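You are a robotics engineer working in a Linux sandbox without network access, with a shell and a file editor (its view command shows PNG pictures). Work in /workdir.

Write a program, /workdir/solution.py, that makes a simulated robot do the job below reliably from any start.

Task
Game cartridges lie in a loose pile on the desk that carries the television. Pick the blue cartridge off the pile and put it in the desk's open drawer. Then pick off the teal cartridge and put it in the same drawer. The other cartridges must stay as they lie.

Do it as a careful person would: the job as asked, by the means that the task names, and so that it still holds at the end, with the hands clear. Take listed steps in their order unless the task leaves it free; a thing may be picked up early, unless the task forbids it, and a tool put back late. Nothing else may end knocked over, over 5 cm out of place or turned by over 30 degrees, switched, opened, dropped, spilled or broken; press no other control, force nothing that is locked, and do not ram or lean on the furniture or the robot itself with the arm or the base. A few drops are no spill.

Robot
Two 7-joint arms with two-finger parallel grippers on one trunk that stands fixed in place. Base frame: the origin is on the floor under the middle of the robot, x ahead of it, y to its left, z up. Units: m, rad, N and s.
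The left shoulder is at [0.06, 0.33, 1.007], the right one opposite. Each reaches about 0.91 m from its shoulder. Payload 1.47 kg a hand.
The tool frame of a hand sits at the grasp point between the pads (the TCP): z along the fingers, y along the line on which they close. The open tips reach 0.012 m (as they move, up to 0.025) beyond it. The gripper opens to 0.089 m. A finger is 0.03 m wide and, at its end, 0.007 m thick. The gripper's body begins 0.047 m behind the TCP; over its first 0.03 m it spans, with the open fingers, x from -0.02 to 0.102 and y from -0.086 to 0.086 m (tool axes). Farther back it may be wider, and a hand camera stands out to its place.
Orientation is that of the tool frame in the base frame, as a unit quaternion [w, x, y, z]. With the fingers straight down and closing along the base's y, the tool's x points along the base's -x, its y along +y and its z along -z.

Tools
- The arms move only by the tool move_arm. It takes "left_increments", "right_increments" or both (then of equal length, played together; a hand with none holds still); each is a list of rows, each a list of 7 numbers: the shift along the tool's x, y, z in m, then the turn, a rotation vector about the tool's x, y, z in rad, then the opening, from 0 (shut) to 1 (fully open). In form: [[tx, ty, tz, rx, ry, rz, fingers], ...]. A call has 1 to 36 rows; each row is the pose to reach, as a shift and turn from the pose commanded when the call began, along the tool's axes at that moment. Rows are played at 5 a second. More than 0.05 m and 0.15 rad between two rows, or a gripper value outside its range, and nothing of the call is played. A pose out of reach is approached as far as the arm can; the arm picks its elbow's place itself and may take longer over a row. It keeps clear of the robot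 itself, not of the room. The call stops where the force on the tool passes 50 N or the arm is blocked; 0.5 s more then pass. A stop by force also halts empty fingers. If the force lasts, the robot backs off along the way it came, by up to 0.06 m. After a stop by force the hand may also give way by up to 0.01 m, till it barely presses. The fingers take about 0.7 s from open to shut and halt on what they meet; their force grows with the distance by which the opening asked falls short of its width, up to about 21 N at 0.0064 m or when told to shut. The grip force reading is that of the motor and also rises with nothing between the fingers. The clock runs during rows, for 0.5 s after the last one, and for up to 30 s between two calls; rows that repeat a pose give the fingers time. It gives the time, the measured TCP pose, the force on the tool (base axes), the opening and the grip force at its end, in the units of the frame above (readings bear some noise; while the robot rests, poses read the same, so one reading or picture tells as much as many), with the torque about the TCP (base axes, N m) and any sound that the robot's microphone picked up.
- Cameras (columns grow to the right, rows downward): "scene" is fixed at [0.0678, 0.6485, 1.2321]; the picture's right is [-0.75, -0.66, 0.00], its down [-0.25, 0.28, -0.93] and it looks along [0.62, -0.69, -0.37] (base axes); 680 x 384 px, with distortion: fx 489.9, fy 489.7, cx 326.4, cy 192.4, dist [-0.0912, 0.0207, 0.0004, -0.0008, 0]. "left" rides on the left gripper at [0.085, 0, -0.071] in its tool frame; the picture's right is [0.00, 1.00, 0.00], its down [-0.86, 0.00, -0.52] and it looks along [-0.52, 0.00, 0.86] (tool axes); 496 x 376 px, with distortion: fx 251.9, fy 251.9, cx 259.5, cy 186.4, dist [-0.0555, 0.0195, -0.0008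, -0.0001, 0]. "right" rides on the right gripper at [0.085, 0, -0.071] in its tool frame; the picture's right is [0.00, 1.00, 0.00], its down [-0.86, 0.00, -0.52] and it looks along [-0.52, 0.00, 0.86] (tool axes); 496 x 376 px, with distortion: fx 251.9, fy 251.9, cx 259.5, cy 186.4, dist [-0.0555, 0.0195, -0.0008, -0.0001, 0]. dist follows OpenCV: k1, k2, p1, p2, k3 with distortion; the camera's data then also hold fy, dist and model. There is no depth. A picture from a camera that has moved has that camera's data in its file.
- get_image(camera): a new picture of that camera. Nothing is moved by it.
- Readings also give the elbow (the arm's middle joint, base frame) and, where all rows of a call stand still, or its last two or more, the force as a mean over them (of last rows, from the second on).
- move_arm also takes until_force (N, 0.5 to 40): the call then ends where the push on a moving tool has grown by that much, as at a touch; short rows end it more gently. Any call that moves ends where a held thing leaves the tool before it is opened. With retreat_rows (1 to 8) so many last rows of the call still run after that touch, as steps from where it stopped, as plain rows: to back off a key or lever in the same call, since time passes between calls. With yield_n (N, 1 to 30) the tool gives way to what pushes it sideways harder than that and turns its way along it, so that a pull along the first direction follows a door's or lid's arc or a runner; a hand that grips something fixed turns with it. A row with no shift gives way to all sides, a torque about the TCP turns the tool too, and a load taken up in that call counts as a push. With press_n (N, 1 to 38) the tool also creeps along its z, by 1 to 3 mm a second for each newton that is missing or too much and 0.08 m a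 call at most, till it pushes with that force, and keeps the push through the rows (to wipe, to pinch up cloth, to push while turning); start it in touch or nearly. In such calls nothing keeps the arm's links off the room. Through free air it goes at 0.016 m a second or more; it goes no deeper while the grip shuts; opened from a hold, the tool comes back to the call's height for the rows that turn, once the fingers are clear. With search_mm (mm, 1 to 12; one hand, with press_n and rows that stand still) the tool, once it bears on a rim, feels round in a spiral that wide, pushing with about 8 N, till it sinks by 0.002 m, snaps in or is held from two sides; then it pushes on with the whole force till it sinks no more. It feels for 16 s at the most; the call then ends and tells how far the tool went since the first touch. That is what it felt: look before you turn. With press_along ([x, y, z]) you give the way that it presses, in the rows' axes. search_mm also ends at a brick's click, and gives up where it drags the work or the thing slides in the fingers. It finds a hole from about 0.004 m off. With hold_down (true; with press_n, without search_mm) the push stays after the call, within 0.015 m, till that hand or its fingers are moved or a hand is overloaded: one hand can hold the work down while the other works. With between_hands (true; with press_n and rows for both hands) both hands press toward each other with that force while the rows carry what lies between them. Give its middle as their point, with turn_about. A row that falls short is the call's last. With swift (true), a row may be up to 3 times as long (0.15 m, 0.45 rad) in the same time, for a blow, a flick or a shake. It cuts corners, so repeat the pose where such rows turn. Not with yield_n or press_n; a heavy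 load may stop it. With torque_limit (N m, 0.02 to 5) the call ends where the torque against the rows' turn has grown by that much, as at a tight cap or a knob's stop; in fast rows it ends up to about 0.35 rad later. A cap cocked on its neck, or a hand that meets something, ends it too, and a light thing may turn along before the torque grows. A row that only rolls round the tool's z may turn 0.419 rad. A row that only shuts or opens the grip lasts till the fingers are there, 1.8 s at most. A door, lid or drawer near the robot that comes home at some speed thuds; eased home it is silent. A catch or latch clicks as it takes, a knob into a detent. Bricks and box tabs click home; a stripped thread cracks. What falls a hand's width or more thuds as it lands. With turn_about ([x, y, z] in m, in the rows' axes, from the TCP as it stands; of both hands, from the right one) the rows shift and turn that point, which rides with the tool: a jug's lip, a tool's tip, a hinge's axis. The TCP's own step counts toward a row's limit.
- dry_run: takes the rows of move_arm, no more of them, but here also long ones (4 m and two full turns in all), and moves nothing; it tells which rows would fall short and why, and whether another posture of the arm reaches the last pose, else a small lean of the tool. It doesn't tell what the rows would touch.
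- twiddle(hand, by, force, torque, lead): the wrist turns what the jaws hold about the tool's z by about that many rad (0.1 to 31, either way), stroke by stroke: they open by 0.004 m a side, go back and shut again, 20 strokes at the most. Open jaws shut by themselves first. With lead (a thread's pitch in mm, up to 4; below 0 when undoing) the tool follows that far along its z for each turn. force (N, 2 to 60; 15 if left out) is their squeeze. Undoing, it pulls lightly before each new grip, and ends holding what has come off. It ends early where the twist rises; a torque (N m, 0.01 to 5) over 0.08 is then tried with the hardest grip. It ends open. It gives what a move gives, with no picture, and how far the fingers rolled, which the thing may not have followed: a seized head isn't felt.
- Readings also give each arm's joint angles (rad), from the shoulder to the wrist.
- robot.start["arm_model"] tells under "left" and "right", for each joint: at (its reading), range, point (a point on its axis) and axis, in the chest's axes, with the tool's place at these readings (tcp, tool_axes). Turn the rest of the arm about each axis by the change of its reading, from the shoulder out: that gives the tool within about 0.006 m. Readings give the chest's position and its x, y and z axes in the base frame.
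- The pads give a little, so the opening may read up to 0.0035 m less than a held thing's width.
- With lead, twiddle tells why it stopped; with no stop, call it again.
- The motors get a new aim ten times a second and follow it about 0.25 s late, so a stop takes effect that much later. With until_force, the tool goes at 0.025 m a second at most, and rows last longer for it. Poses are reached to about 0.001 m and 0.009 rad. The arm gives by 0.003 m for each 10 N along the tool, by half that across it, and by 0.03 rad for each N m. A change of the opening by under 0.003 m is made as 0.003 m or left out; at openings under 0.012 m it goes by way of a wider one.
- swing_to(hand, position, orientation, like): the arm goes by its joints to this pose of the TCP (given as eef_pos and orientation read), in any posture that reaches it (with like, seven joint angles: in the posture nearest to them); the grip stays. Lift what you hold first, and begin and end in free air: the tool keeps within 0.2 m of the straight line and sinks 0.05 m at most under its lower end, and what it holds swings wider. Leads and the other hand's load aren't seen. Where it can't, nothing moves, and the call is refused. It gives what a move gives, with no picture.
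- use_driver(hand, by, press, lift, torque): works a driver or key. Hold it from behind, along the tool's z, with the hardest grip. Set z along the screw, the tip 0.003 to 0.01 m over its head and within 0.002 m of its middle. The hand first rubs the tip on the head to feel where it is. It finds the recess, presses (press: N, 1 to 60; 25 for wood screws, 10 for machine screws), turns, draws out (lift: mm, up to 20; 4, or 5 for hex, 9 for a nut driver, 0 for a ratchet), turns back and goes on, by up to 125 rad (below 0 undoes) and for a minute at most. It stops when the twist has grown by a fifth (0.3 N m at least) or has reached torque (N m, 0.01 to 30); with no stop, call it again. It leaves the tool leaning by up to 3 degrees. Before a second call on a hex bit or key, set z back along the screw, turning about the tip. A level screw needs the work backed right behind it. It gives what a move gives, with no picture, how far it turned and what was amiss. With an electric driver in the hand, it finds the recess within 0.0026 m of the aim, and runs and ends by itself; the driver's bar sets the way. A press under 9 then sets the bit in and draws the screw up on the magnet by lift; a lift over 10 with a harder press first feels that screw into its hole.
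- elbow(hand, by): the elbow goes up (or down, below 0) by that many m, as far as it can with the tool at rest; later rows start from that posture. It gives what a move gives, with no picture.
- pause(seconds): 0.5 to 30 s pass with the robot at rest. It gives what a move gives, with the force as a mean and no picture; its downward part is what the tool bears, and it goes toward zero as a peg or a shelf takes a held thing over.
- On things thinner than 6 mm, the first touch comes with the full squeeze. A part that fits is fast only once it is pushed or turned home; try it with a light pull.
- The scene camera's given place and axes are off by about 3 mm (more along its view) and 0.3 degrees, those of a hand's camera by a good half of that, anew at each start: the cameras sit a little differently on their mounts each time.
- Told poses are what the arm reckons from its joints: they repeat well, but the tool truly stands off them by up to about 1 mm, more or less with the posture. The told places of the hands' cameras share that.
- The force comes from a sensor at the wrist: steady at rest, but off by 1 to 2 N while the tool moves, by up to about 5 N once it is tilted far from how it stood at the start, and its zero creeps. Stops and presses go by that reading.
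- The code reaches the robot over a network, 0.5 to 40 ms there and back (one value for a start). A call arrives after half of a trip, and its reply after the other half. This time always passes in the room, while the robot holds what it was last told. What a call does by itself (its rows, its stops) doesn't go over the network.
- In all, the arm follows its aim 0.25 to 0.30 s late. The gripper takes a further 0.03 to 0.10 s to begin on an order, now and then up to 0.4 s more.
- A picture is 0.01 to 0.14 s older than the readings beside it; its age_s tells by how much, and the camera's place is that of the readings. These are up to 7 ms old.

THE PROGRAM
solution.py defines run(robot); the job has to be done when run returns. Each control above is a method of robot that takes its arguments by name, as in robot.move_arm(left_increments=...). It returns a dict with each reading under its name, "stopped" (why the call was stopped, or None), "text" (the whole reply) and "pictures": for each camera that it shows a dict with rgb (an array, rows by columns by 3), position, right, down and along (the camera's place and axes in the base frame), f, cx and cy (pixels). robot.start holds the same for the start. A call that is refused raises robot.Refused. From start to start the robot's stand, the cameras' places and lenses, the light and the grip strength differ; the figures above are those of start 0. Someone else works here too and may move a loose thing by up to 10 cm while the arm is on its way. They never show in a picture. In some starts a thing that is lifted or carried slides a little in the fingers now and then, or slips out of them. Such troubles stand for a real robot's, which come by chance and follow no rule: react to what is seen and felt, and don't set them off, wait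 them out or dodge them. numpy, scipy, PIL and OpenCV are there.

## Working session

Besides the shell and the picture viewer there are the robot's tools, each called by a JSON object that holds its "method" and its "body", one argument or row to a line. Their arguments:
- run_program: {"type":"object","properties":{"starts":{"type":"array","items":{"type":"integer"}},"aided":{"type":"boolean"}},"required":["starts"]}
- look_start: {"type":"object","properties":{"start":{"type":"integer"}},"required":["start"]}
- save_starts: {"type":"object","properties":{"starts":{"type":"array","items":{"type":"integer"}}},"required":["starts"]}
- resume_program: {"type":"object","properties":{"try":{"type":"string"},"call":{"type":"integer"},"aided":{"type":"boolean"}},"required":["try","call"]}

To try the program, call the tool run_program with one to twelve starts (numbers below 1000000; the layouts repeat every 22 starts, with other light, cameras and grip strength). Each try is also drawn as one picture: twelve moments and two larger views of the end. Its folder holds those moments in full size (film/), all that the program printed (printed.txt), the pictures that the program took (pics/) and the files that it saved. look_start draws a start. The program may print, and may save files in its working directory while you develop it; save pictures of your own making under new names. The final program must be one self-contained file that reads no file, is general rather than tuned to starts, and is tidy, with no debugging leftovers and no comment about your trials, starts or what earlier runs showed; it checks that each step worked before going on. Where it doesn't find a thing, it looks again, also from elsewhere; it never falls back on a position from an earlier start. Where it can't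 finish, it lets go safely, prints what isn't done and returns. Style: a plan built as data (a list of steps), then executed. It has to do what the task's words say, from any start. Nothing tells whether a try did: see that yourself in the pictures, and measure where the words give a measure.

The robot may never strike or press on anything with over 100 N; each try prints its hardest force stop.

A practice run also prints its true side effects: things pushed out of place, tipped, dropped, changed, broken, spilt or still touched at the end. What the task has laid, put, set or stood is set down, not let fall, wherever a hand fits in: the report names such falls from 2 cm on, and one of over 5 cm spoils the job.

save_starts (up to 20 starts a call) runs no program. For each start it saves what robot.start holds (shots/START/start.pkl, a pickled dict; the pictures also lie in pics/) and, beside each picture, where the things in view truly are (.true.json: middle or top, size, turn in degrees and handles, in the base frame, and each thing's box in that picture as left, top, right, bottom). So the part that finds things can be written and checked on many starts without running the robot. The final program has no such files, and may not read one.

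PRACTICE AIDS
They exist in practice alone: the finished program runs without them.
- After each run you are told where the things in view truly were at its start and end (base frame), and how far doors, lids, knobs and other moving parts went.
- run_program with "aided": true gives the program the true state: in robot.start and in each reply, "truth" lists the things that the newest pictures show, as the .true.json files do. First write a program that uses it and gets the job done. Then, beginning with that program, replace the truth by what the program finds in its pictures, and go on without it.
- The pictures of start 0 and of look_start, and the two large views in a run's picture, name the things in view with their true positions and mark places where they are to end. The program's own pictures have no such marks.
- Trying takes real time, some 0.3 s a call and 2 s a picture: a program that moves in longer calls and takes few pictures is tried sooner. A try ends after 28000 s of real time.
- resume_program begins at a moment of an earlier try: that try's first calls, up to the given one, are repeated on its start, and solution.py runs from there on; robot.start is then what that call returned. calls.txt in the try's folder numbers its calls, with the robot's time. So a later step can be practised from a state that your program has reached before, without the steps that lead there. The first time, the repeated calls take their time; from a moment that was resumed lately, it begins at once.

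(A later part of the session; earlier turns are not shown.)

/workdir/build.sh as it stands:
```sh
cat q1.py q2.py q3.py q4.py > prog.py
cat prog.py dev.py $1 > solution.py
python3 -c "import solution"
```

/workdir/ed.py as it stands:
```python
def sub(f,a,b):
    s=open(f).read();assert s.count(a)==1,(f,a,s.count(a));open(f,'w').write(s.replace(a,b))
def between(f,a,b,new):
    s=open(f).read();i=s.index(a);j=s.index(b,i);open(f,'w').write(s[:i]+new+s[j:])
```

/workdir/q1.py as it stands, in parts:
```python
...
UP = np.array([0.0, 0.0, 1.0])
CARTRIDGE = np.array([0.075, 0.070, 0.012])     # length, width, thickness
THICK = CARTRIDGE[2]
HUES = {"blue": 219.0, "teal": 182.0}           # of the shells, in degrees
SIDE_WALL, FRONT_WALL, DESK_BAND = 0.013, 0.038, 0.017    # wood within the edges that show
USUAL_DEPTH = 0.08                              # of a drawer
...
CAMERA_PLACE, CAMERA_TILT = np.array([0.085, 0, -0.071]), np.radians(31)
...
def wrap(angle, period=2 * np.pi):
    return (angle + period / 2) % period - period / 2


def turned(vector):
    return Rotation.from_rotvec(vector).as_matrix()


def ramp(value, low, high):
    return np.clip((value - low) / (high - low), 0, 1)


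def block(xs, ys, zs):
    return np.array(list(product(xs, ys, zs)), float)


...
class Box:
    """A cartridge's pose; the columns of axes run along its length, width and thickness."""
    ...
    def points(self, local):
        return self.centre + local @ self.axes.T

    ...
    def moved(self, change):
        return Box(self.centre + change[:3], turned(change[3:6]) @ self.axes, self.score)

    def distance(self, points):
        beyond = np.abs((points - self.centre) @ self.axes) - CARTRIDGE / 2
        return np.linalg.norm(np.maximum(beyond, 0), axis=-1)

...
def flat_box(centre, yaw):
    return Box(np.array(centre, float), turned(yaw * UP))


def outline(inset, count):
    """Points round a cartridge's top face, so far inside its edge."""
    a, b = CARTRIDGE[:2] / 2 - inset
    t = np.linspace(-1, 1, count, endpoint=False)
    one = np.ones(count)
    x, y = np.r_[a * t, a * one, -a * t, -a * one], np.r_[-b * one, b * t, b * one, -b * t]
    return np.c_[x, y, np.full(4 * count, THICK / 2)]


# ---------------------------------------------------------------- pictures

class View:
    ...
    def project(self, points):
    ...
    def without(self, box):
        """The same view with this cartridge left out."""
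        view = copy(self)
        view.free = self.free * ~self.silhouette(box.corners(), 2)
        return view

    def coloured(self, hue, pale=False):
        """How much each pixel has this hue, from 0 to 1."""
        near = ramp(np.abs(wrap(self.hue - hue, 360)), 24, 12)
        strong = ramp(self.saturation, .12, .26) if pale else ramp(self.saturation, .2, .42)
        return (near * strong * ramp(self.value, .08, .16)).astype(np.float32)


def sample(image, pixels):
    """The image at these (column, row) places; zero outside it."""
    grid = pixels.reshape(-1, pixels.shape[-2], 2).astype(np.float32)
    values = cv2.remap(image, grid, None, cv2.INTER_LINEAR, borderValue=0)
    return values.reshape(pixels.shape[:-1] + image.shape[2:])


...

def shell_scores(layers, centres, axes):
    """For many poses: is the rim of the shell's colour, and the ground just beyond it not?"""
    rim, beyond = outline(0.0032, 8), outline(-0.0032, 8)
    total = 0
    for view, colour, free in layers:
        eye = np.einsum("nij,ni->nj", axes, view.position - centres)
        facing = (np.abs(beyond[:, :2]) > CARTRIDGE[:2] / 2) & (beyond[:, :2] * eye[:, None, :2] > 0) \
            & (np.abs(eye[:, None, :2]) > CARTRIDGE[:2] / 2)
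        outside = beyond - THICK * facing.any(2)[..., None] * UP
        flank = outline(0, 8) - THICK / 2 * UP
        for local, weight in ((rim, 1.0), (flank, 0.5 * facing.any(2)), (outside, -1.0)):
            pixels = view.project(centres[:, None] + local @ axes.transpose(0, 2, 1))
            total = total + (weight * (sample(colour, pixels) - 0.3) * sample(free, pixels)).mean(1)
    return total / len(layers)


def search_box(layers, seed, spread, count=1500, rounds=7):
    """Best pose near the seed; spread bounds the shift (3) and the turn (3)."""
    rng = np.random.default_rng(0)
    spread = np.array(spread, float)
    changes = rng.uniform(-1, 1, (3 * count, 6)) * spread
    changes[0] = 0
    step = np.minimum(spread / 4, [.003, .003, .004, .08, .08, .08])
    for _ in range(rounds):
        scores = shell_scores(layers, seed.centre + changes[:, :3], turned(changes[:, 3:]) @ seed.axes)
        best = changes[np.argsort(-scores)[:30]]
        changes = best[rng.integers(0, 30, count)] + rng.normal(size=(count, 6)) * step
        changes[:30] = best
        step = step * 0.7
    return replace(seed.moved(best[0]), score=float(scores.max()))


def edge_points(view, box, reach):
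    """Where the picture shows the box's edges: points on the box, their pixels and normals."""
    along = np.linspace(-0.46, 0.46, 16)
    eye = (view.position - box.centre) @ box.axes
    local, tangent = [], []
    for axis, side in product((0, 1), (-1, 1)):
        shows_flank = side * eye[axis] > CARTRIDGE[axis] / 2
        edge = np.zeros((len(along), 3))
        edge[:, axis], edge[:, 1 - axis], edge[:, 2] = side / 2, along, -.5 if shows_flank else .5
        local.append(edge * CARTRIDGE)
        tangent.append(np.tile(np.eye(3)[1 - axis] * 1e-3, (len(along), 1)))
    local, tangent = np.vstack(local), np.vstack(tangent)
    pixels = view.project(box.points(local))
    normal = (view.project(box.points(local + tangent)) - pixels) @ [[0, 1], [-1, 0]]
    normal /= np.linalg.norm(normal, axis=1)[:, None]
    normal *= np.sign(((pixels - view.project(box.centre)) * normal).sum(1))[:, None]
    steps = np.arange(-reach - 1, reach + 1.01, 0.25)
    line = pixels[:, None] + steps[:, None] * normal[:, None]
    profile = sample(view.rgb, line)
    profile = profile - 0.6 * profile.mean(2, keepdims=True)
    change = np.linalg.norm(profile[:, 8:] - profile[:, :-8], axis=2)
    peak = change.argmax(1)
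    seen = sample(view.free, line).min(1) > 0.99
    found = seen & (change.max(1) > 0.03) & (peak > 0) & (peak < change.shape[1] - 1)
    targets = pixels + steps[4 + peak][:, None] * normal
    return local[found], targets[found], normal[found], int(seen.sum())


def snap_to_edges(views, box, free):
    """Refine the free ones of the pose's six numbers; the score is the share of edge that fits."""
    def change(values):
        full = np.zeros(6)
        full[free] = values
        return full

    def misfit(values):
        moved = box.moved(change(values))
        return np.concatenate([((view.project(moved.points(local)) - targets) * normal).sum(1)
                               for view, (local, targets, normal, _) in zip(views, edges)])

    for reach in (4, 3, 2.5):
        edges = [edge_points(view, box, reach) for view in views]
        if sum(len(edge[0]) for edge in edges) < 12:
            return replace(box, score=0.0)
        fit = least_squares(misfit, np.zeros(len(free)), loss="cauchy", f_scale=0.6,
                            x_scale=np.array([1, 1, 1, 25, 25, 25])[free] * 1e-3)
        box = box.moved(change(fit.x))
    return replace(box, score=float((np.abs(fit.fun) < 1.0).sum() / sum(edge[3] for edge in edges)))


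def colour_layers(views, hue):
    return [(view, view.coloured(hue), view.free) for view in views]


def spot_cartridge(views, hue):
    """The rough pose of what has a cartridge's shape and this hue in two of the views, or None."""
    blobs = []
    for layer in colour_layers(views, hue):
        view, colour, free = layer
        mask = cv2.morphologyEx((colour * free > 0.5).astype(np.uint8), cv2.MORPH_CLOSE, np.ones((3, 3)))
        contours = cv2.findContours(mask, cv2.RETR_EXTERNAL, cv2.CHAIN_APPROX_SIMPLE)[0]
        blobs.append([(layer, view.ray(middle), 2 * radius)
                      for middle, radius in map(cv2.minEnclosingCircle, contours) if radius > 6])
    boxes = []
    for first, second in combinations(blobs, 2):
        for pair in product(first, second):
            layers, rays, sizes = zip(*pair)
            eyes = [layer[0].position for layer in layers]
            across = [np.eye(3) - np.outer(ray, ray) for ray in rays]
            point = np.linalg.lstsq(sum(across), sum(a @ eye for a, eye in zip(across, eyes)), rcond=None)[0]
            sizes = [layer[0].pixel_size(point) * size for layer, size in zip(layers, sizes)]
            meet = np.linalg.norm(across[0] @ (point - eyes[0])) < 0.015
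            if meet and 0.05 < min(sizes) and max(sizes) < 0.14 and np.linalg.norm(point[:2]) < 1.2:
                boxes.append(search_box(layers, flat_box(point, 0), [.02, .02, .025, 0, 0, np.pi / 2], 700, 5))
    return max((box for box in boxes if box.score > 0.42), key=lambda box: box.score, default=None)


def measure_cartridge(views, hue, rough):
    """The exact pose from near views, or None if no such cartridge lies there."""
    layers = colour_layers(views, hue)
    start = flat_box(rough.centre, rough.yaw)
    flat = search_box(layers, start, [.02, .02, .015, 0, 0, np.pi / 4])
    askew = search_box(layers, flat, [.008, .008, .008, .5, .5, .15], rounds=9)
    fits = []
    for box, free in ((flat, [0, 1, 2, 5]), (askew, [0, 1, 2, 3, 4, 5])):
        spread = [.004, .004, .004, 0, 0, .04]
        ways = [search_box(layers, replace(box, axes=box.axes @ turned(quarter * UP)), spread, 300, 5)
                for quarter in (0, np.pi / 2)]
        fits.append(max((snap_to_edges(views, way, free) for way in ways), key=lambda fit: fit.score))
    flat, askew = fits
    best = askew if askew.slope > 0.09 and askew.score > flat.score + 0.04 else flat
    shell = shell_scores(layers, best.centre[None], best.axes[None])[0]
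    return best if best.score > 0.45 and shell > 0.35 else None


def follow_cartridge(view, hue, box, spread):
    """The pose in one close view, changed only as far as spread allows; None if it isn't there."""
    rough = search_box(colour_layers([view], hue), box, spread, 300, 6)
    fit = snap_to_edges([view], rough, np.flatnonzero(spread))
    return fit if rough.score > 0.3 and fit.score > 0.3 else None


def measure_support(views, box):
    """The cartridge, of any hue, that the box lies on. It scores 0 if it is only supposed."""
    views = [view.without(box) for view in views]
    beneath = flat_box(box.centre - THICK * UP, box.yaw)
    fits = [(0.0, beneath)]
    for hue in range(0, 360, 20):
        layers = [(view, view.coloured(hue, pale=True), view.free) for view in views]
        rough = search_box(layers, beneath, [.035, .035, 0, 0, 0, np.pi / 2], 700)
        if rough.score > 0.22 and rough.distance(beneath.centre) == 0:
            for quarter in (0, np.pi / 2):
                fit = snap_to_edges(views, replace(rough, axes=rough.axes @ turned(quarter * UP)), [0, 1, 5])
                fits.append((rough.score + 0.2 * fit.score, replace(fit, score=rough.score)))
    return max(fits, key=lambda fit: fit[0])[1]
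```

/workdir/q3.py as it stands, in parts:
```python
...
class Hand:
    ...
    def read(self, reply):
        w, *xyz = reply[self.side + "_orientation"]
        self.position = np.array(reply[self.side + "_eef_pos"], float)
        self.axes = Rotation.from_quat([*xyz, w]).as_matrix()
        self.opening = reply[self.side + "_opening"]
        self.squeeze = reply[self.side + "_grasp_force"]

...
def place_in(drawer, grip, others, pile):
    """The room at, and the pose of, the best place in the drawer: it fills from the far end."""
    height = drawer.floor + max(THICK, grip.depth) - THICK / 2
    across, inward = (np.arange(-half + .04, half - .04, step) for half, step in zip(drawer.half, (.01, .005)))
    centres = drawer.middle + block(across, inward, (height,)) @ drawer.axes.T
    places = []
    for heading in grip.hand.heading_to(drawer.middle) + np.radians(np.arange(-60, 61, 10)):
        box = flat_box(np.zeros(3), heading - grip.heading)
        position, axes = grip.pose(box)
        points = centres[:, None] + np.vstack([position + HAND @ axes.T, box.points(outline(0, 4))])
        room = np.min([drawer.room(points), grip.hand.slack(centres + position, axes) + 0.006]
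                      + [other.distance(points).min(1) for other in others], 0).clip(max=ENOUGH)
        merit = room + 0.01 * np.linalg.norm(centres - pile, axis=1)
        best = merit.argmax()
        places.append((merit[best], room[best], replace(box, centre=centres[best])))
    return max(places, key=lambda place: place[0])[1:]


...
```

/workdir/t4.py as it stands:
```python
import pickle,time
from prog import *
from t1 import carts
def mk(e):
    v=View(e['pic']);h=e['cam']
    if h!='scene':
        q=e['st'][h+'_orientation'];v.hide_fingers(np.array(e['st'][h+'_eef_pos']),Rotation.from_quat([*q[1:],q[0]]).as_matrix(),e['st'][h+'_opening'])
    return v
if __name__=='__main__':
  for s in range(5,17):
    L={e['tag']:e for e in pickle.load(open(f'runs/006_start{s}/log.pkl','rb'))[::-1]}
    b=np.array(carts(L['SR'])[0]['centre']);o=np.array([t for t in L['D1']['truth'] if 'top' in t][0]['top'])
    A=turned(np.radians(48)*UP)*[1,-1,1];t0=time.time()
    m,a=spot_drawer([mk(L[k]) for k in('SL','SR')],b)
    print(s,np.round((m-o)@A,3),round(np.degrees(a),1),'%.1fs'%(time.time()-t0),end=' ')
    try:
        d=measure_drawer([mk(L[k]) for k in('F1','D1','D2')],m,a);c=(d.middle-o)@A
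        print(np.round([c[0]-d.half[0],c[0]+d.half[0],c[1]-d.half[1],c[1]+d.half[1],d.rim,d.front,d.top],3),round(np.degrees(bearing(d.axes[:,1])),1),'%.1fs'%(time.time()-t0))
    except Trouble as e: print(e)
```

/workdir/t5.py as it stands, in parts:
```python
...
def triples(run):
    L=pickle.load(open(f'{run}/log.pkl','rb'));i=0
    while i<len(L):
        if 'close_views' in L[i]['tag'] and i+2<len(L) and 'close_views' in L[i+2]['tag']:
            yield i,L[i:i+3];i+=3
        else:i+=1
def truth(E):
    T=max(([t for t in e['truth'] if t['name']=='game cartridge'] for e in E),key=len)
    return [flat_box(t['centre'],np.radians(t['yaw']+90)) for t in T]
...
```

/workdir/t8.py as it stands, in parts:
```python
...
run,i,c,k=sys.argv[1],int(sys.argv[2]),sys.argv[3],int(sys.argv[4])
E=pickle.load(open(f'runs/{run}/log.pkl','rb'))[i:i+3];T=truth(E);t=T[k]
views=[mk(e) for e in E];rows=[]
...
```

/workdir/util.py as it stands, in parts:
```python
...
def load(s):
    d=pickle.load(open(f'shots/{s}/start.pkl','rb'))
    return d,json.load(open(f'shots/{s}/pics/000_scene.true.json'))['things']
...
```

View /workdir/view/a.png

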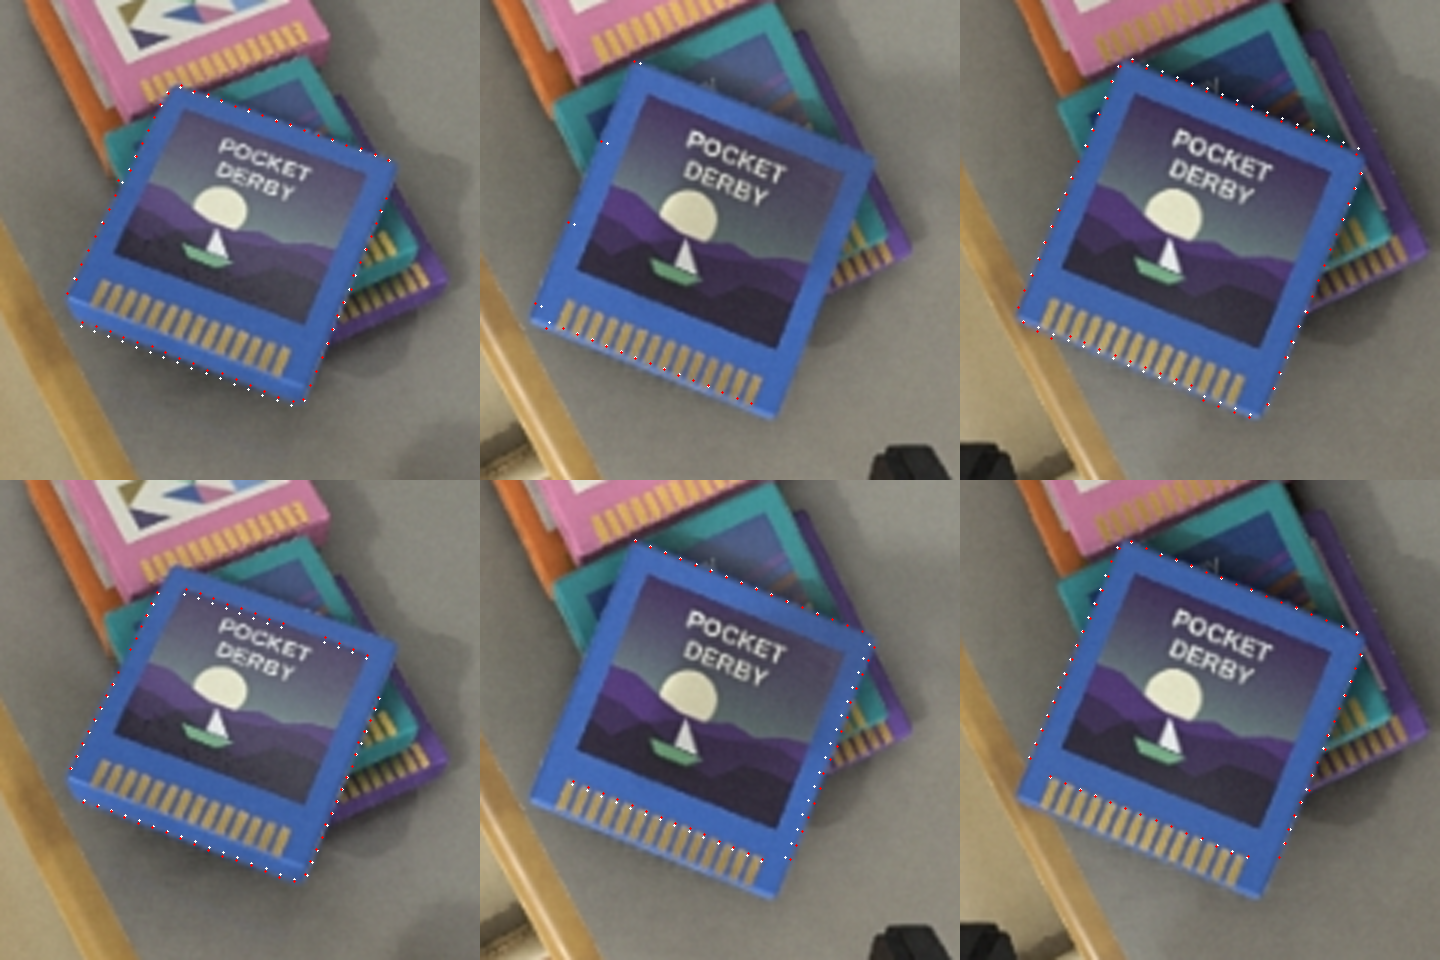

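```bash
cd /workdir && cat > t9.py <<'E'
from t5 import *
for run in sys.argv[1:]:
  for i,E in triples('runs/'+run):
    if not E[0]['tag'].startswith('find'):continue
    T=truth(E);c='blue' if T[0].centre[2]>.79 else 'teal';t=T[c=='teal'];out=[]
    for e in E:
        v=mk(e);b=follow_cartridge(v,HUES[c],t,[.012,.012,0,0,0,.1])
        h=e['cam'];q=e['st'][h+'_orientation'];R=Rotation.from_quat([*q[1:],q[0]]).as_matrix()
        drift=np.array(e['pic']['position'])-np.array(e['st'][h+'_eef_pos'])-R@CAMERA_PLACE
        out.append('%s age%.2f d%s'%(None if b is None else np.round((b.centre-t.centre)[:2]*1000,1).tolist(),e['pic'].get('age_s',-1),np.round(drift*1000).astype(int).tolist()))
    print(run,i,c,' | '.join(out))
E
python3 t9.py 011_start0 011_start5 011_start1 010_start6
```

```text
011_start0 6 blue [-0.9, 2.6] age0.13 d[0, 0, 0] | [-1.3, 3.0] age0.12 d[0, 0, 0] | [0.4, 0.3] age0.11 d[0, 1, 0]
011_start0 11 blue [-0.7, 2.9] age0.12 d[0, 1, 0] | [-2.5, 5.2] age0.11 d[0, 1, 0] | [-0.3, 1.9] age0.13 d[1, 1, -1]
011_start0 14 blue [-1.8, 2.5] age0.12 d[0, 0, 0] | [0.2, 1.8] age0.12 d[0, 0, 0] | [-0.4, 0.7] age0.11 d[0, 0, 0]
011_start0 22 teal [-0.4, 2.1] age0.12 d[0, 1, 0] | [1.6, 2.0] age0.10 d[0, 0, 0] | [0.3, 2.7] age0.12 d[0, 0, 0]
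011_start0 27 teal [-2.1, 3.2] age0.12 d[0, 0, 0] | [-1.1, 4.0] age0.11 d[0, 1, 0] | [-0.1, 1.6] age0.13 d[0, 0, 0]
011_start0 32 teal [-1.9, 2.0] age0.14 d[0, 0, 0] | [-0.1, 2.2] age0.11 d[0, 0, 0] | [-0.4, 0.9] age0.13 d[0, 1, 0]
011_start5 6 blue [3.2, 0.9] age0.05 d[0, 0, 0] | [2.1, -0.2] age0.03 d[0, 0, 0] | [1.6, 0.1] age0.03 d[0, -1, 0]
011_start5 11 blue [2.7, 0.5] age0.04 d[0, 0, 0] | [11.3, -0.2] age0.02 d[0, 0, -1] | [10.1, -1.0] age0.05 d[0, -1, 0]
011_start5 19 teal [2.1, 1.2] age0.03 d[0, 0, 0] | [1.6, 0.1] age0.04 d[0, 0, 0] | [7.5, 6.9] age0.04 d[0, 0, 0]
011_start5 24 teal [3.0, 0.4] age0.02 d[0, 0, 0] | [2.4, -0.3] age0.03 d[0, 0, 0] | [1.8, -0.4] age0.04 d[0, 0, 0]
011_start5 29 teal [3.2, 0.6] age0.05 d[-1, 0, 0] | [1.9, -0.6] age0.03 d[0, 0, 0] | [1.8, -0.5] age0.02 d[0, -1, 0]
011_start5 34 teal [3.5, -0.1] age0.04 d[0, 0, 0] | [2.2, -0.5] age0.03 d[0, 0, -1] | [1.9, -0.5] age0.04 d[0, 0, 0]
011_start1 6 blue [0.3, -0.5] age0.02 d[-1, 0, 0] | [-0.1, -0.7] age0.04 d[0, 0, 0] | [0.2, -0.7] age0.03 d[0, 0, 0]
011_start1 11 blue [1.1, -2.4] age0.04 d[0, 0, -1] | [-0.1, -0.9] age0.04 d[-1, 0, -1] | [9.4, -0.6] age0.02 d[-1, 0, -1]
011_start1 19 teal [0.6, -1.1] age0.05 d[0, 1, 0] | [0.2, -1.3] age0.04 d[0, 0, 0] | [-0.0, -0.6] age0.05 d[0, 1, 0]
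011_start1 24 teal [0.5, -2.4] age0.04 d[0, 0, 0] | [-0.1, -1.3] age0.02 d[0, 1, 0] | [0.0, -1.9] age0.03 d[0, 0, 0]
010_start6 6 blue [-1.3, -0.2] age0.12 d[0, 0, 0] | [-1.2, -2.1] age0.14 d[-1, 0, 0] | [-0.9, -1.8] age0.13 d[0, 0, 0]
010_start6 11 blue [-0.5, -0.0] age0.14 d[0, 0, 0] | [8.1, 0.5] age0.14 d[0, 0, 0] | [7.2, 2.5] age0.12 d[0, 0, 0]
010_start6 20 teal [-2.0, -0.6] age0.12 d[0, -1, 0] | [-1.2, 0.5] age0.12 d[0, 0, 0] | [-1.7, 1.0] age0.11 d[0, 0, 0]
010_start6 25 teal [-0.8, 0.2] age0.14 d[0, 0, 0] | [-1.6, 0.5] age0.13 d[0, 0, 0] | [-1.7, 0.4] age0.14 d[0, -1, 0]
```

```bash
cd /workdir && nproc && cat > bench.py <<'E'
import os
os.environ['OMP_NUM_THREADS']=os.environ['OPENBLAS_NUM_THREADS']='1'
from t5 import *
from multiprocessing import Pool
cv2.setNumThreads(1)
def err(b,t):
    if b is None:return np.array([99,99,99,99,0.])
    return np.r_[(b.centre-t.centre)*1000,np.degrees(wrap(b.yaw-t.yaw,np.pi)),b.score]
def which(T):
    c='blue' if T[0].centre[2]>.79 else 'teal';return c,T[c=='teal']
def one(run):
    L=pickle.load(open(f'{run}/log.pkl','rb'));M=[];F=[];S=[];rng=np.random.default_rng(1)
    for i,E in triples(run):
        T=truth(E);V=[mk(e) for e in E]
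        if E[0]['tag'].startswith('find'):
            c,t=which(T);b=measure_cartridge(V,HUES[c],flat_box(t.centre+rng.uniform(-.008,.008,3),0));M.append((run,i,err(b,t)))
            sups=[s for s in T if abs(s.centre[2]-t.centre[2]+.012)<.003]
            if b is None or not sups:continue
            sup=min(sups,key=lambda s:np.linalg.norm(s.centre-t.centre))
            f=measure_support(V,b);S.append((run,i,np.r_[1000*(f.centre-b.centre-sup.centre+t.centre),np.degrees(wrap(f.yaw-sup.yaw,np.pi/2)),f.score],np.linalg.norm((sup.centre-t.centre)[:2])>.022))
            for k,v in enumerate(V):
                F.append((run,i+k,err(follow_cartridge(v,HUES[c],b.moved(np.r_[rng.uniform(-.004,.004,2),0,0,0,0]),[.012,.012,0,0,0,.1]),b)))
        else:
            for c,t in zip(HUES,T[:2]):
                if t.centre[2]<.75 and np.abs(V[1].project(t.centre)-[260,186]).max()<75:
                    M.append((run,i,err(measure_cartridge(V,HUES[c],flat_box(t.centre+rng.uniform(-.008,.008,3),0)),t)))
    C=[]
    for i,e in enumerate(L):
        if 'confirm' in e['tag'] and e['truth']:
            T=truth([e]);c,t=which(T)
            for k in range(2):C.append((run,i,err(follow_cartridge(mk(e),HUES[c],t.moved(np.r_[rng.uniform(-.004,.004,2),rng.uniform(-.002,.002),0,0,0]),[.012,.012,0,0,0,.1]),t)))
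    return M,F,S,C
if __name__=='__main__':
    runs=sorted(r for p in sys.argv[1:] for r in glob.glob('runs/'+p) if os.path.exists(r+'/log.pkl'))
    R=Pool().map(one,runs,1)
    for k,(name,lim) in enumerate((('measure',7),('follow',4),('support',5),('confirm',6))):
        A=sum((r[k] for r in R),[]);X=np.array([a[2] for a in A]);bad=(np.abs(X[:,:3]).max(1)>lim)|(np.abs(X[:,3])>5)
        print(name,len(A),'bad',bad.sum(),'rms',np.round(np.sqrt((X[~bad,:4]**2).mean(0)),1),'score pct',np.round(np.percentile(X[~bad,4],[0,5,50]),2))
        for a,b in list(zip(A,bad)):
            if b:print('    ',a[0][5:],a[1],np.round(a[2],2).tolist(),*a[3:])
        if name=='support':print('   eased scores',np.round(np.percentile([a[2][4] for a in A if a[3]],[0,5,50]),2))
E
time python3 bench.py '010_*' '011_*'
```

```text
2
measure 109 bad 2 rms [1.4 1.3 2.  0.3] score pct [0.57 0.67 0.84]
     011_start0 11 [6.17, 5.66, -16.22, 89.84, 0.7]
     011_start0 27 [3.83, 5.13, -16.4, 89.56, 0.68]
follow 189 bad 20 rms [0.6 0.7 0.  0.1] score pct [0.72 0.8  0.92]
     010_start10 12 [9.71, 0.3, 0.0, -0.24, 0.73]
     010_start13 12 [10.32, -0.21, 0.0, 0.04, 0.67]
     010_start13 13 [9.41, -0.45, 0.0, 0.01, 0.69]
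     010_start14 12 [10.33, -0.19, 0.0, 0.16, 0.7]
     010_start5 12 [10.07, 0.61, 0.0, 0.05, 0.73]
     010_start6 12 [9.9, 0.3, 0.0, -0.15, 0.73]
     010_start6 13 [9.11, 2.09, 0.0, 0.09, 0.72]
     011_start0 11 [14.41, -0.19, 0.0, -0.13, 0.75]
     011_start0 27 [11.0, 1.79, 0.0, 0.13, 0.73]
     011_start1 12 [10.21, 0.39, 0.0, 0.16, 0.75]
     011_start1 13 [9.26, 0.45, 0.0, 0.03, 0.72]
     011_start12 12 [10.11, -0.16, 0.0, 0.07, 0.77]
     011_start13 12 [9.53, 0.66, 0.0, -0.02, 0.72]
     011_start15 12 [10.27, -0.18, 0.0, 0.02, 0.69]
     011_start4 12 [10.03, -0.41, 0.0, 0.03, 0.7]
     011_start4 13 [9.38, -0.74, 0.0, 0.27, 0.8]
     011_start5 12 [10.18, -0.02, 0.0, 0.02, 0.77]
     011_start5 13 [9.31, -1.29, 0.0, -0.13, 0.77]
     011_start7 12 [10.33, -0.62, 0.0, -0.06, 0.73]
     011_start7 13 [7.84, -0.05, 0.0, 0.34, 0.8]
support 63 bad 1 rms [0.9 1.4 0.  0.4] score pct [0.26 0.27 0.47]
     011_start0 6 [126.7, -126.1, 0.0, -0.7, 0.29] False
   eased scores [0.3  0.47 0.51]
confirm 228 bad 2 rms [1.4 1.5 0.9 0.5] score pct [0.38 0.45 0.61]
     011_start0 10 [99.0, 99.0, 99.0, 99.0, 0.0]
     011_start7 15 [9.26, -0.74, -0.07, 0.19, 0.65]
real	2m38.068s
user	5m9.026s
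sys	0m2.052s
```

```bash
cd /workdir && python3 - <<'E'
from ed import *
between('q1.py','    def coloured(self, hue, pale=False):','def sample(','''    def coloured(self, hue, pale=False):
        """How much each pixel has this hue, from 0 to 1; fine print such as the contacts is filled in."""
        near = ramp(np.abs(wrap(self.hue - hue, 360)), 24, 12)
        strong = ramp(self.saturation, .12, .26) if pale else ramp(self.saturation, .2, .42)
        colour = (near * strong * ramp(self.value, .08, .16)).astype(np.float32)
        return cv2.morphologyEx(colour, cv2.MORPH_CLOSE, cv2.getStructuringElement(cv2.MORPH_ELLIPSE, (7, 7)))


''')
between('q1.py','def shell_scores(','    """For many poses','''def colour_layers(views, hue, pale=False):
    return [(view, view.coloured(hue, pale)) for view in views]


def shell_scores(layers, centres, axes):
''')
sub('q1.py','    for view, colour, free in layers:\n','    for view, colour in layers:\n')
sub('q1.py','sample(free, pixels)).mean(1)','sample(view.free, pixels)).mean(1)')
sub('q1.py','def edge_points(view, box, reach):','def edge_points(view, colour, box, reach):')
sub('q1.py','''    steps = np.arange(-reach - 1, reach + 1.01, 0.25)
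    line = pixels[:, None] + steps[:, None] * normal[:, None]
    profile = sample(view.rgb, line)
    profile = profile - 0.6 * profile.mean(2, keepdims=True)
    change = np.linalg.norm(profile[:, 8:] - profile[:, :-8], axis=2)
''','''    steps = np.arange(-reach, reach + 0.01, 0.25)
    line = pixels[:, None] + steps[:, None] * normal[:, None]
    way = normal[:, None]
    change = sample(view.rgb, line + way) - sample(view.rgb, line - way)
    change = np.linalg.norm(change - 0.6 * change.mean(2, keepdims=True), axis=2)
    inside = np.maximum(sample(colour, line - 2 * way), sample(colour, line - 3 * way))
    change *= ramp(inside, .1, .5) * (1 - 0.6 * sample(colour, line + 4 * way))
''')
sub('q1.py','''    found = seen & (change.max(1) > 0.03) & (peak > 0) & (peak < change.shape[1] - 1)
    targets = pixels + steps[4 + peak][:, None] * normal
''','''    found = seen & (change.max(1) > 0.025) & (peak > 0) & (peak < len(steps) - 1)
    targets = pixels + steps[peak][:, None] * normal
''')
between('q1.py','def snap_to_edges(','def spot_cartridge','''def snap_to_edges(layers, box, free):
    """Refine the free ones of the pose's six numbers; the score is the share of edge that fits."""
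    units = np.diag([.001, .001, .001, .025, .025, .025])[free]

    def misfit(values):
        moved = box.moved(values @ units)
        return np.concatenate([((view.project(moved.points(local)) - targets) * normal).sum(1)
                               for (view, _), (local, targets, normal, _) in zip(layers, edges)])

    for reach in (4, 3, 2.5):
        edges = [edge_points(*layer, box, reach) for layer in layers]
        if sum(len(edge[0]) for edge in edges) < 12:
            return replace(box, score=0.0)
        fit = least_squares(lambda values: np.r_[misfit(values), 0.2 * values], np.zeros(len(free)),
                            loss="cauchy", f_scale=0.6)
        fitting = np.abs(misfit(fit.x)) < 1.0
        box = box.moved(fit.x @ units)
    return replace(box, score=float(fitting.sum() / sum(edge[3] for edge in edges)))


''')
sub('q1.py','''        view, colour, free = layer
        mask = cv2.morphologyEx((colour * free > 0.5).astype(np.uint8), cv2.MORPH_CLOSE, np.ones((3, 3)))
''','''        view, colour = layer
        mask = (colour * view.free > 0.5).astype(np.uint8)
''')
sub('q1.py','snap_to_edges(views, way, free)','snap_to_edges(layers, way, free)')
sub('q1.py','''    rough = search_box(colour_layers([view], hue), box, spread, 300, 6)
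    fit = snap_to_edges([view], rough, np.flatnonzero(spread))
''','''    layers = colour_layers([view], hue)
    rough = search_box(layers, box, spread, 300, 6)
    fit = max((snap_to_edges(layers, start, np.flatnonzero(spread)) for start in (box, rough)),
              key=lambda fit: fit.score)
''')
sub('q1.py','''        layers = [(view, view.coloured(hue, pale=True), view.free) for view in views]
''','''        layers = colour_layers(views, hue, pale=True)
''')
sub('q1.py','fit = snap_to_edges(views, replace(rough','fit = snap_to_edges(layers, replace(rough')
E
sh build.sh; time python3 bench.py '010_*' '011_*'
```

```text
measure 109 bad 2 rms [1.3 1.4 1.9 0.3] score pct [0.56 0.65 0.78]
     011_start0 11 [6.13, 5.64, -15.75, 89.69, 0.65]
     011_start7 11 [12.13, 0.34, -0.35, 2.04, 0.47]
follow 189 bad 1 rms [0.6 0.6 0.  0.1] score pct [0.55 0.77 0.89]
     011_start7 13 [-7.32, 0.54, 0.0, -0.64, 0.55]
support 63 bad 3 rms [0.6 1.7 0.  0.4] score pct [0.28 0.31 0.47]
     011_start0 6 [0.95, -12.03, 0.0, 0.19, 0.28] False
     011_start15 6 [20.17, 6.23, 0.0, 0.21, 0.27] False
     011_start7 11 [-7.4, 2.18, 0.0, 0.71, 0.46] True
   eased scores [0.31 0.46 0.52]
confirm 228 bad 3 rms [1.4 1.6 1.  0.4] score pct [0.33 0.45 0.62]
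     011_start12 15 [99.0, 99.0, 99.0, 99.0, 0.0]
     011_start12 28 [99.0, 99.0, 99.0, 99.0, 0.0]
     011_start7 15 [9.26, -0.75, -0.07, 0.14, 0.66]
real	2m19.776s
user	4m33.864s
sys	0m1.556s
```

```bash
cd /workdir && cat > t10.py <<'E'
from t5 import *
ims=[];ms=[]
for a in sys.argv[1:]:
    run,i,c=a.split(':');e=pickle.load(open(f'runs/{run}/log.pkl','rb'))[int(i)];T=truth([e]);t=T[c=='teal'];v=mk(e)
    m=v.project(t.centre).astype(int);h=100;Z=1.5
    crop=lambda im:cv2.resize(np.pad(im,((h,h),(h,h),(0,0)))[m[1]:m[1]+2*h,m[0]:m[0]+2*h],None,fx=Z,fy=Z,interpolation=cv2.INTER_CUBIC)
    ims.append(crop(e['pic']['rgb']));ms.append(crop(np.repeat((255*v.coloured(HUES[c])*v.free+60*(1-v.free)).astype(np.uint8)[...,None],3,2)))
cv2.imwrite('view/a.png',np.vstack([np.hstack(ims),np.hstack(ms)])[...,::-1])
E
python3 t10.py 011_start7:12:blue 011_start7:15:blue 011_start12:15:blue 011_start12:28:teal 011_start15:7:blue
```

```text
(no output)
```

View /workdir/view/a.png

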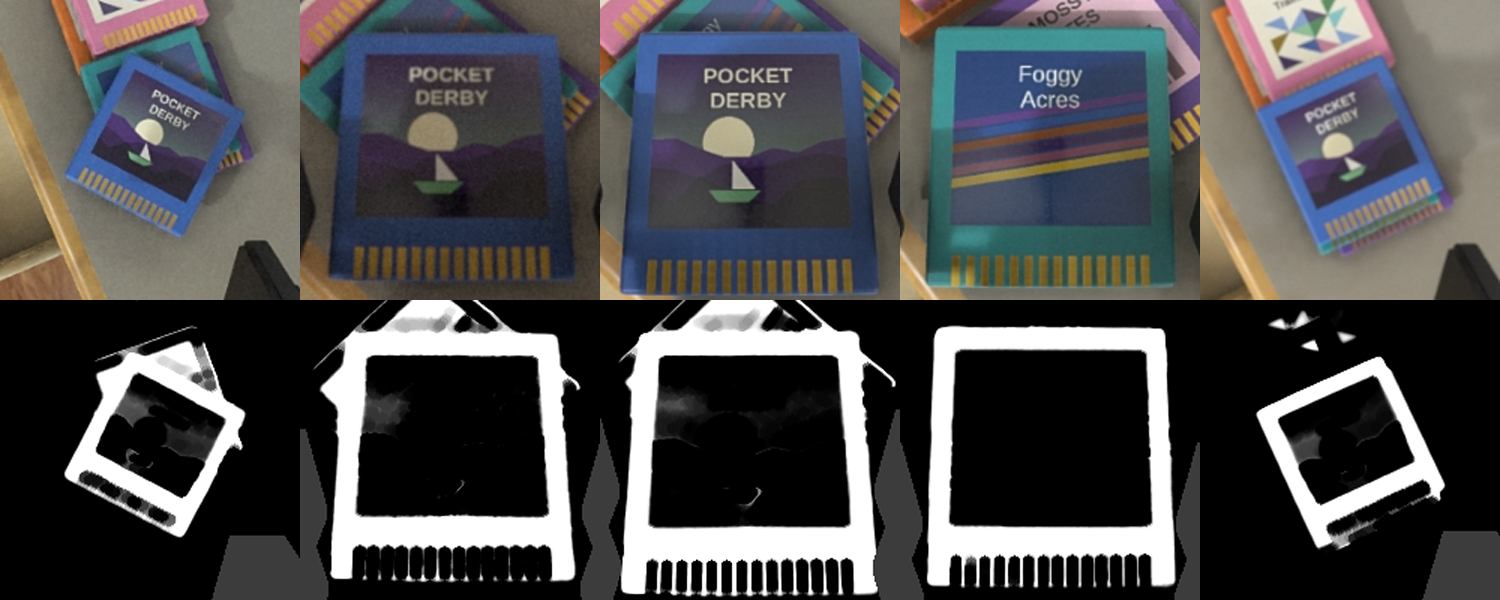

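```bash
cd /workdir && cat > t11.py <<'E'
from t5 import *
ims=[]
for run,i,c in (('011_start12',14,'blue'),('011_start12',27,'teal'),('011_start12',9,'blue')):
    e=pickle.load(open(f'runs/{run}/log.pkl','rb'))[i];T=truth([e]);t=T[c=='teal'];v=mk(e)
    b=follow_cartridge(v,HUES[c],t,[.005,.005,.004,0,0,.1])
    s=np.arange(-45,45.01,.2)/1000
    P=b.points(block(-s,-s,(THICK/2,))).reshape(len(s),len(s),3)
    im=sample(np.asarray(e['pic']['rgb']),v.project(P)).copy()
    for k in range(-40,41,10):
        p=int((k+45)*5);im[p,:8]=255;im[:8,p]=255
    ims.append(im)
    h=ramp(np.abs(wrap(v.hue-HUES[c],360)),24,12)*ramp(v.saturation,.2,.42);m=sample(h.astype(np.float32),v.project(P))
    col=m[:,150:300].mean(1);row=m[120:280].mean(0)
    print(c,b.score,'x',np.round(-s[np.flatnonzero(np.diff(col>.65))]*1000,1),'y',np.round(-s[np.flatnonzero(np.diff(row>.65))]*1000,1))
cv2.imwrite('view/a.png',np.hstack(ims)[...,::-1])
E
python3 t11.py
```

```text
blue 0.828125 x [ 38.6  30.  -19.6 -28.4] y [ 35.4  28.  -27.6 -34.8]
teal 0.90625 x [ 37.4  30.6 -20.8 -28.6] y [ 35.2  28.8 -28.8 -34.6]
blue 0.96875 x [ 37.6  29.6 -20.  -29. ] y [ 35.2  27.8 -28.2 -35.4]
```

View /workdir/view/a.png

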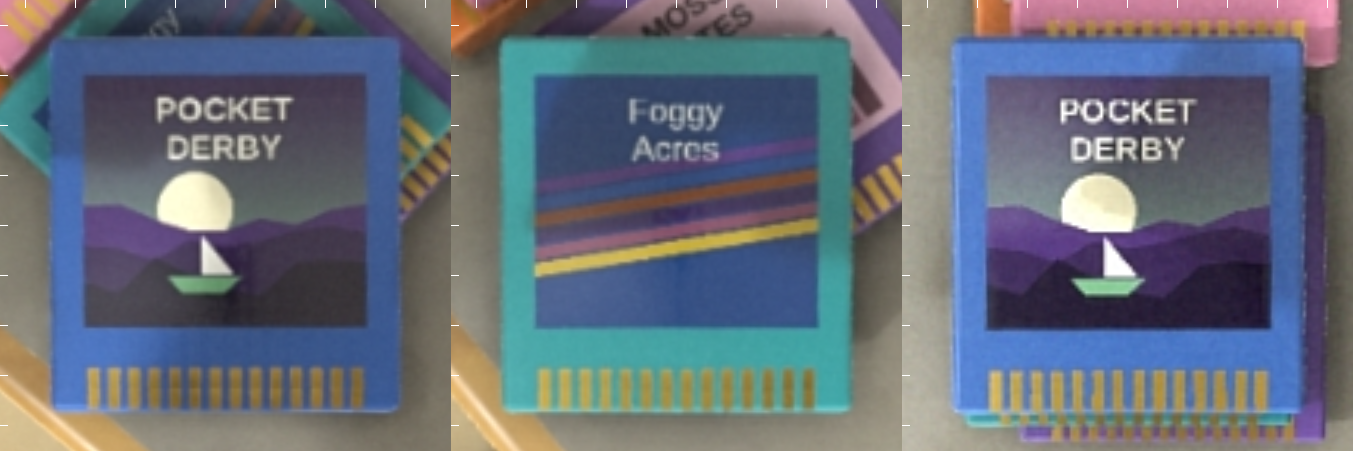

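```bash
cd /workdir && python3 - <<'E'
from ed import *
sub('q1.py','THICK = CARTRIDGE[2]\n','''THICK = CARTRIDGE[2]
LABEL, LABEL_MIDDLE = np.array([0.050, 0.056, 0.012]), np.array([0.005, 0, 0])
''')
between('q1.py','def outline(inset, count):','# ---------------------------------------------------------------- pictures','''def outline(size, inset, count):
    """Points round the top face of a block of this size, so far inside its edge."""
    a, b = size[:2] / 2 - inset
    t = np.linspace(-1, 1, count, endpoint=False)
    one = np.ones(count)
    x, y = np.r_[a * t, a * one, -a * t, -a * one], np.r_[-b * one, b * t, b * one, -b * t]
    return np.c_[x, y, np.full(4 * count, size[2] / 2)]


''')
sub('q3.py','outline(0, 4)','outline(CARTRIDGE, 0, 4)')
between('q1.py','    def coloured(self, hue, pale=False):','def sample(','''    def coloured(self, hue, pale=False):
        """How much each pixel has this hue, from 0 to 1."""
        near = ramp(np.abs(wrap(self.hue - hue, 360)), 24, 12)
        strong = ramp(self.saturation, .12, .26) if pale else ramp(self.saturation, .2, .42)
        return (near * strong * ramp(self.value, .08, .16)).astype(np.float32)


''')
between('q1.py','def shell_scores(','def search_box','''def shell_scores(layers, centres, axes):
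    """For many poses: has the frame round the label the shell's colour, and what borders on it not?"""
    frame, label = (LABEL_MIDDLE + outline(LABEL, inset, 8) for inset in (-0.0036, 0.0032))
    beyond = outline(CARTRIDGE, -0.0032, 8)
    flank = outline(CARTRIDGE, 0, 8) - THICK / 2 * UP
    total = 0
    for view, colour in layers:
        eye = np.einsum("nij,ni->nj", axes, view.position - centres)[:, None, :2]
        facing = ((np.minimum(np.abs(beyond[:, :2]), np.abs(eye)) > CARTRIDGE[:2] / 2)
                  & (beyond[:, :2] * eye > 0)).any(2)
        outside = beyond - THICK * facing[..., None] * UP
        for local, weight in ((frame, 1.0), (flank, 0.5 * facing), (label, -0.4), (outside, -0.6)):
            pixels = view.project(centres[:, None] + local @ axes.transpose(0, 2, 1))
            total = total + (weight * (sample(colour, pixels) - 0.3) * sample(view.free, pixels)).mean(1)
    return total / len(layers)


''')
between('q1.py','def edge_points(','def spot_cartridge','''def edge_points(view, box, reach):
    """Where the picture shows the edges of box and label: points on the box, their pixels and normals."""
    along = np.linspace(-0.46, 0.46, 12)
    eye = (view.position - box.centre) @ box.axes
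    local, tangent = [], []
    for axis, side in product((0, 1), (-1, 1)):
        edge = np.full((len(along), 3), 0.5)
        edge[:, axis], edge[:, 1 - axis] = side / 2, along
        shows_flank = side * eye[axis] > CARTRIDGE[axis] / 2
        local += [edge * CARTRIDGE - shows_flank * THICK * UP, edge * LABEL + LABEL_MIDDLE]
        tangent.append(np.tile(np.eye(3)[1 - axis] * 1e-3, (2 * len(along), 1)))
    local, tangent = np.vstack(local), np.vstack(tangent)
    pixels = view.project(box.points(local))
    normal = (view.project(box.points(local + tangent)) - pixels) @ [[0, 1], [-1, 0]]
    normal /= np.linalg.norm(normal, axis=1)[:, None] + 1e-9
    steps = np.arange(-reach - 1, reach + 1.01, 0.25)
    line = pixels[:, None] + steps[:, None] * normal[:, None]
    profile = sample(view.rgb, line)
    profile = profile - 0.6 * profile.mean(2, keepdims=True)
    change = np.linalg.norm(profile[:, 8:] - profile[:, :-8], axis=2)
    peak = change.argmax(1)
    seen = sample(view.free, line).min(1) > 0.99
    found = seen & (change.max(1) > 0.025) & (peak > 0) & (peak < change.shape[1] - 1)
    targets = pixels + steps[4 + peak][:, None] * normal
    return local[found], targets[found], normal[found], int(seen.sum())


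def snap_to_edges(views, box, free):
    """Refine the free ones of the pose's six numbers; the score is the share of edge that fits."""
    units = np.diag([.001, .001, .001, .025, .025, .025])[free]

    def misfit(values):
        moved = box.moved(values @ units)
        return np.concatenate([((view.project(moved.points(local)) - targets) * normal).sum(1)
                               for view, (local, targets, normal, _) in zip(views, edges)])

    for reach in (4, 3, 2.5):
        edges = [edge_points(view, box, reach) for view in views]
        if sum(len(edge[0]) for edge in edges) < 12:
            return replace(box, score=0.0)
        fit = least_squares(lambda values: np.r_[misfit(values), 0.2 * values], np.zeros(len(free)),
                            loss="cauchy", f_scale=0.6)
        fitting = np.abs(misfit(fit.x)) < 1.0
        box = box.moved(fit.x @ units)
    return replace(box, score=float(fitting.sum() / sum(edge[3] for edge in edges)))


def quarter_turns(layers, box, spread):
    """The four ways that the box may lie round its label, each fitted anew."""
    for quarter in np.arange(4) * np.pi / 2:
        axes = box.axes @ turned(quarter * UP)
        yield search_box(layers, Box(box.points(LABEL_MIDDLE) - axes @ LABEL_MIDDLE, axes), spread, 200, 5)


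''')
sub('q1.py','''        mask = (colour * view.free > 0.5).astype(np.uint8)
''','''        mask = cv2.morphologyEx(np.uint8(colour * view.free > 0.5), cv2.MORPH_CLOSE, np.ones((3, 3)))
''')
between('q1.py','def measure_cartridge(','def measure_support','''def measure_cartridge(views, hue, rough):
    """The exact pose from near views, or None if no such cartridge lies there."""
    layers = colour_layers(views, hue)
    flat = search_box(layers, flat_box(rough.centre, rough.yaw), [.02, .02, .015, 0, 0, np.pi / 4])
    askew = search_box(layers, flat, [.008, .008, .008, .5, .5, .15], rounds=9)
    fits = []
    for box, free in ((flat, [0, 1, 2, 5]), (askew, [0, 1, 2, 3, 4, 5])):
        ways = [(way.score, snap_to_edges(views, way, free))
                for way in quarter_turns(layers, box, [.004, .004, .008, 0, 0, .04])]
        fits.append(max(ways, key=lambda way: way[0] + way[1].score))
    (shell, flat), (askew_shell, askew) = fits
    shell, best = (askew_shell, askew) if askew.slope > 0.09 and askew.score > flat.score + 0.04 else (shell, flat)
    return best if best.score > 0.35 and shell > 0.4 else None


def follow_cartridge(view, hue, box, spread):
    """The pose in one close view, changed only as far as spread allows; None if it isn't there."""
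    rough = search_box(colour_layers([view], hue), box, spread, 300, 6)
    fit = snap_to_edges([view], rough, np.flatnonzero(spread))
    return fit if rough.score > 0.4 and fit.score > 0.2 else None


''')
s=open('q1.py').read();i=s.index('def measure_support')
open('q1.py','w').write(s[:i]+'''def measure_support(views, box):
    """The cartridge, of any hue, that the box lies on. It scores 0 if it is only supposed."""
    views = [view.without(box) for view in views]
    beneath = flat_box(box.centre - THICK * UP, box.yaw)
    fits = [(0.0, beneath)]
    for hue in range(0, 360, 20):
        layers = colour_layers(views, hue, pale=True)
        rough = search_box(layers, beneath, [.035, .035, 0, 0, 0, np.pi], 700, 5)
        if rough.score > 0.15:
            for way in quarter_turns(layers, rough, [.008, .008, 0, 0, 0, .06]):
                fit = snap_to_edges(views, way, [0, 1, 5])
                if fit.distance(beneath.centre) < 0.001:
                    fits.append((way.score + 0.2 * fit.score, replace(fit, score=way.score)))
    return max(fits, key=lambda fit: fit[0])[1]
''')
sub('bench.py','wrap(b.yaw-t.yaw,np.pi)','wrap(b.yaw-t.yaw)')
sub('bench.py',"        if name=='support':print('   eased scores',np.round(np.percentile([a[2][4] for a in A if a[3]],[0,5,50]),2))","        if name=='support':print('   eased scores',np.round(np.percentile([a[2][4] for a in A if a[3]],[0,5,50,100]),2),'flush',np.round(np.percentile([a[2][4] for a in A if not a[3]],[0,5,50,100]),2))")
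E
sh build.sh; time python3 bench.py '010_*' '011_*'
```

```text
measure 109 bad 0 rms [1.3 1.4 1.7 0.3] score pct [0.58 0.71 0.91]
follow 189 bad 0 rms [0.4 0.6 0.  0.1] score pct [0.74 0.86 0.95]
support 63 bad 2 rms [0.9 1.  0.  0.4] score pct [0.19 0.2  0.41]
     010_start6 20 [22.32, 22.11, -0.0, -1.48, 0.33] False
     011_start0 6 [0.71, -11.81, 0.0, 0.05, 0.24] False
   eased scores [0.39 0.41 0.46 0.55] flush [0.19 0.2  0.31 0.41]
confirm 228 bad 0 rms [1.2 1.4 0.9 0.5] score pct [0.24 0.39 0.71]
real	3m39.579s
user	7m10.343s
sys	0m2.552s
```

```bash
cd /workdir && cat > t12.py <<'E'
from t5 import *
from bench import which
rows=[]
for a in sys.argv[1:]:
    run,i=a.split(':');E=pickle.load(open(f'runs/{run}/log.pkl','rb'))[int(i):int(i)+3];T=truth(E);c,t=which(T);V=[mk(e) for e in E]
    b=measure_cartridge(V,HUES[c],t);f=measure_support(V,b);ims=[]
    sup=min((s for s in T if abs(s.centre[2]-t.centre[2]+.012)<.003),key=lambda s:np.linalg.norm(s.centre-t.centre));sup=sup.moved(np.r_[b.centre-t.centre,0,0,0])
    W=[v.without(b) for v in V]
    for hue in range(0,360,20):
        layers=colour_layers(W,hue,True);s1,s2=shell_scores(layers,np.array([sup.centre,f.centre]),np.array([sup.axes,f.axes]))
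        if max(s1,s2)>.15:print(a,hue,'true %.2f fit %.2f'%(s1,s2),'edge',round(snap_to_edges(W,sup,[0,1,5]).score,2),round(snap_to_edges(W,f,[0,1,5]).score,2))
    for v,e in zip(V,E):
        m=v.project(t.centre).astype(int);Z=2.5;h=90;im=np.pad(e['pic']['rgb'],((h,h),(h,h),(0,0)))[m[1]:m[1]+2*h,m[0]:m[0]+2*h]
        im=cv2.resize(im,None,fx=Z,fy=Z,interpolation=cv2.INTER_CUBIC)
        P=lambda p:tuple(np.round((p-m+h+.5)*Z-.5).astype(int).tolist())
        for bx,col in((f,(255,0,0)),(sup,(0,255,0))):
            for p in v.project(bx.points(outline(CARTRIDGE,0,8))):cv2.circle(im,P(p),1,col,-1)
        ims.append(im)
    rows.append(np.hstack(ims))
cv2.imwrite('view/a.png',np.vstack(rows)[...,::-1])
E
python3 t12.py 010_start6:20 011_start0:6
```

```text
010_start6:20 260 true 0.17 fit -0.05 edge 0.79 0.38
010_start6:20 320 true 0.05 fit 0.21 edge 0.79 0.38
011_start0:6 260 true 0.03 fit 0.16 edge 1.0 0.59
```

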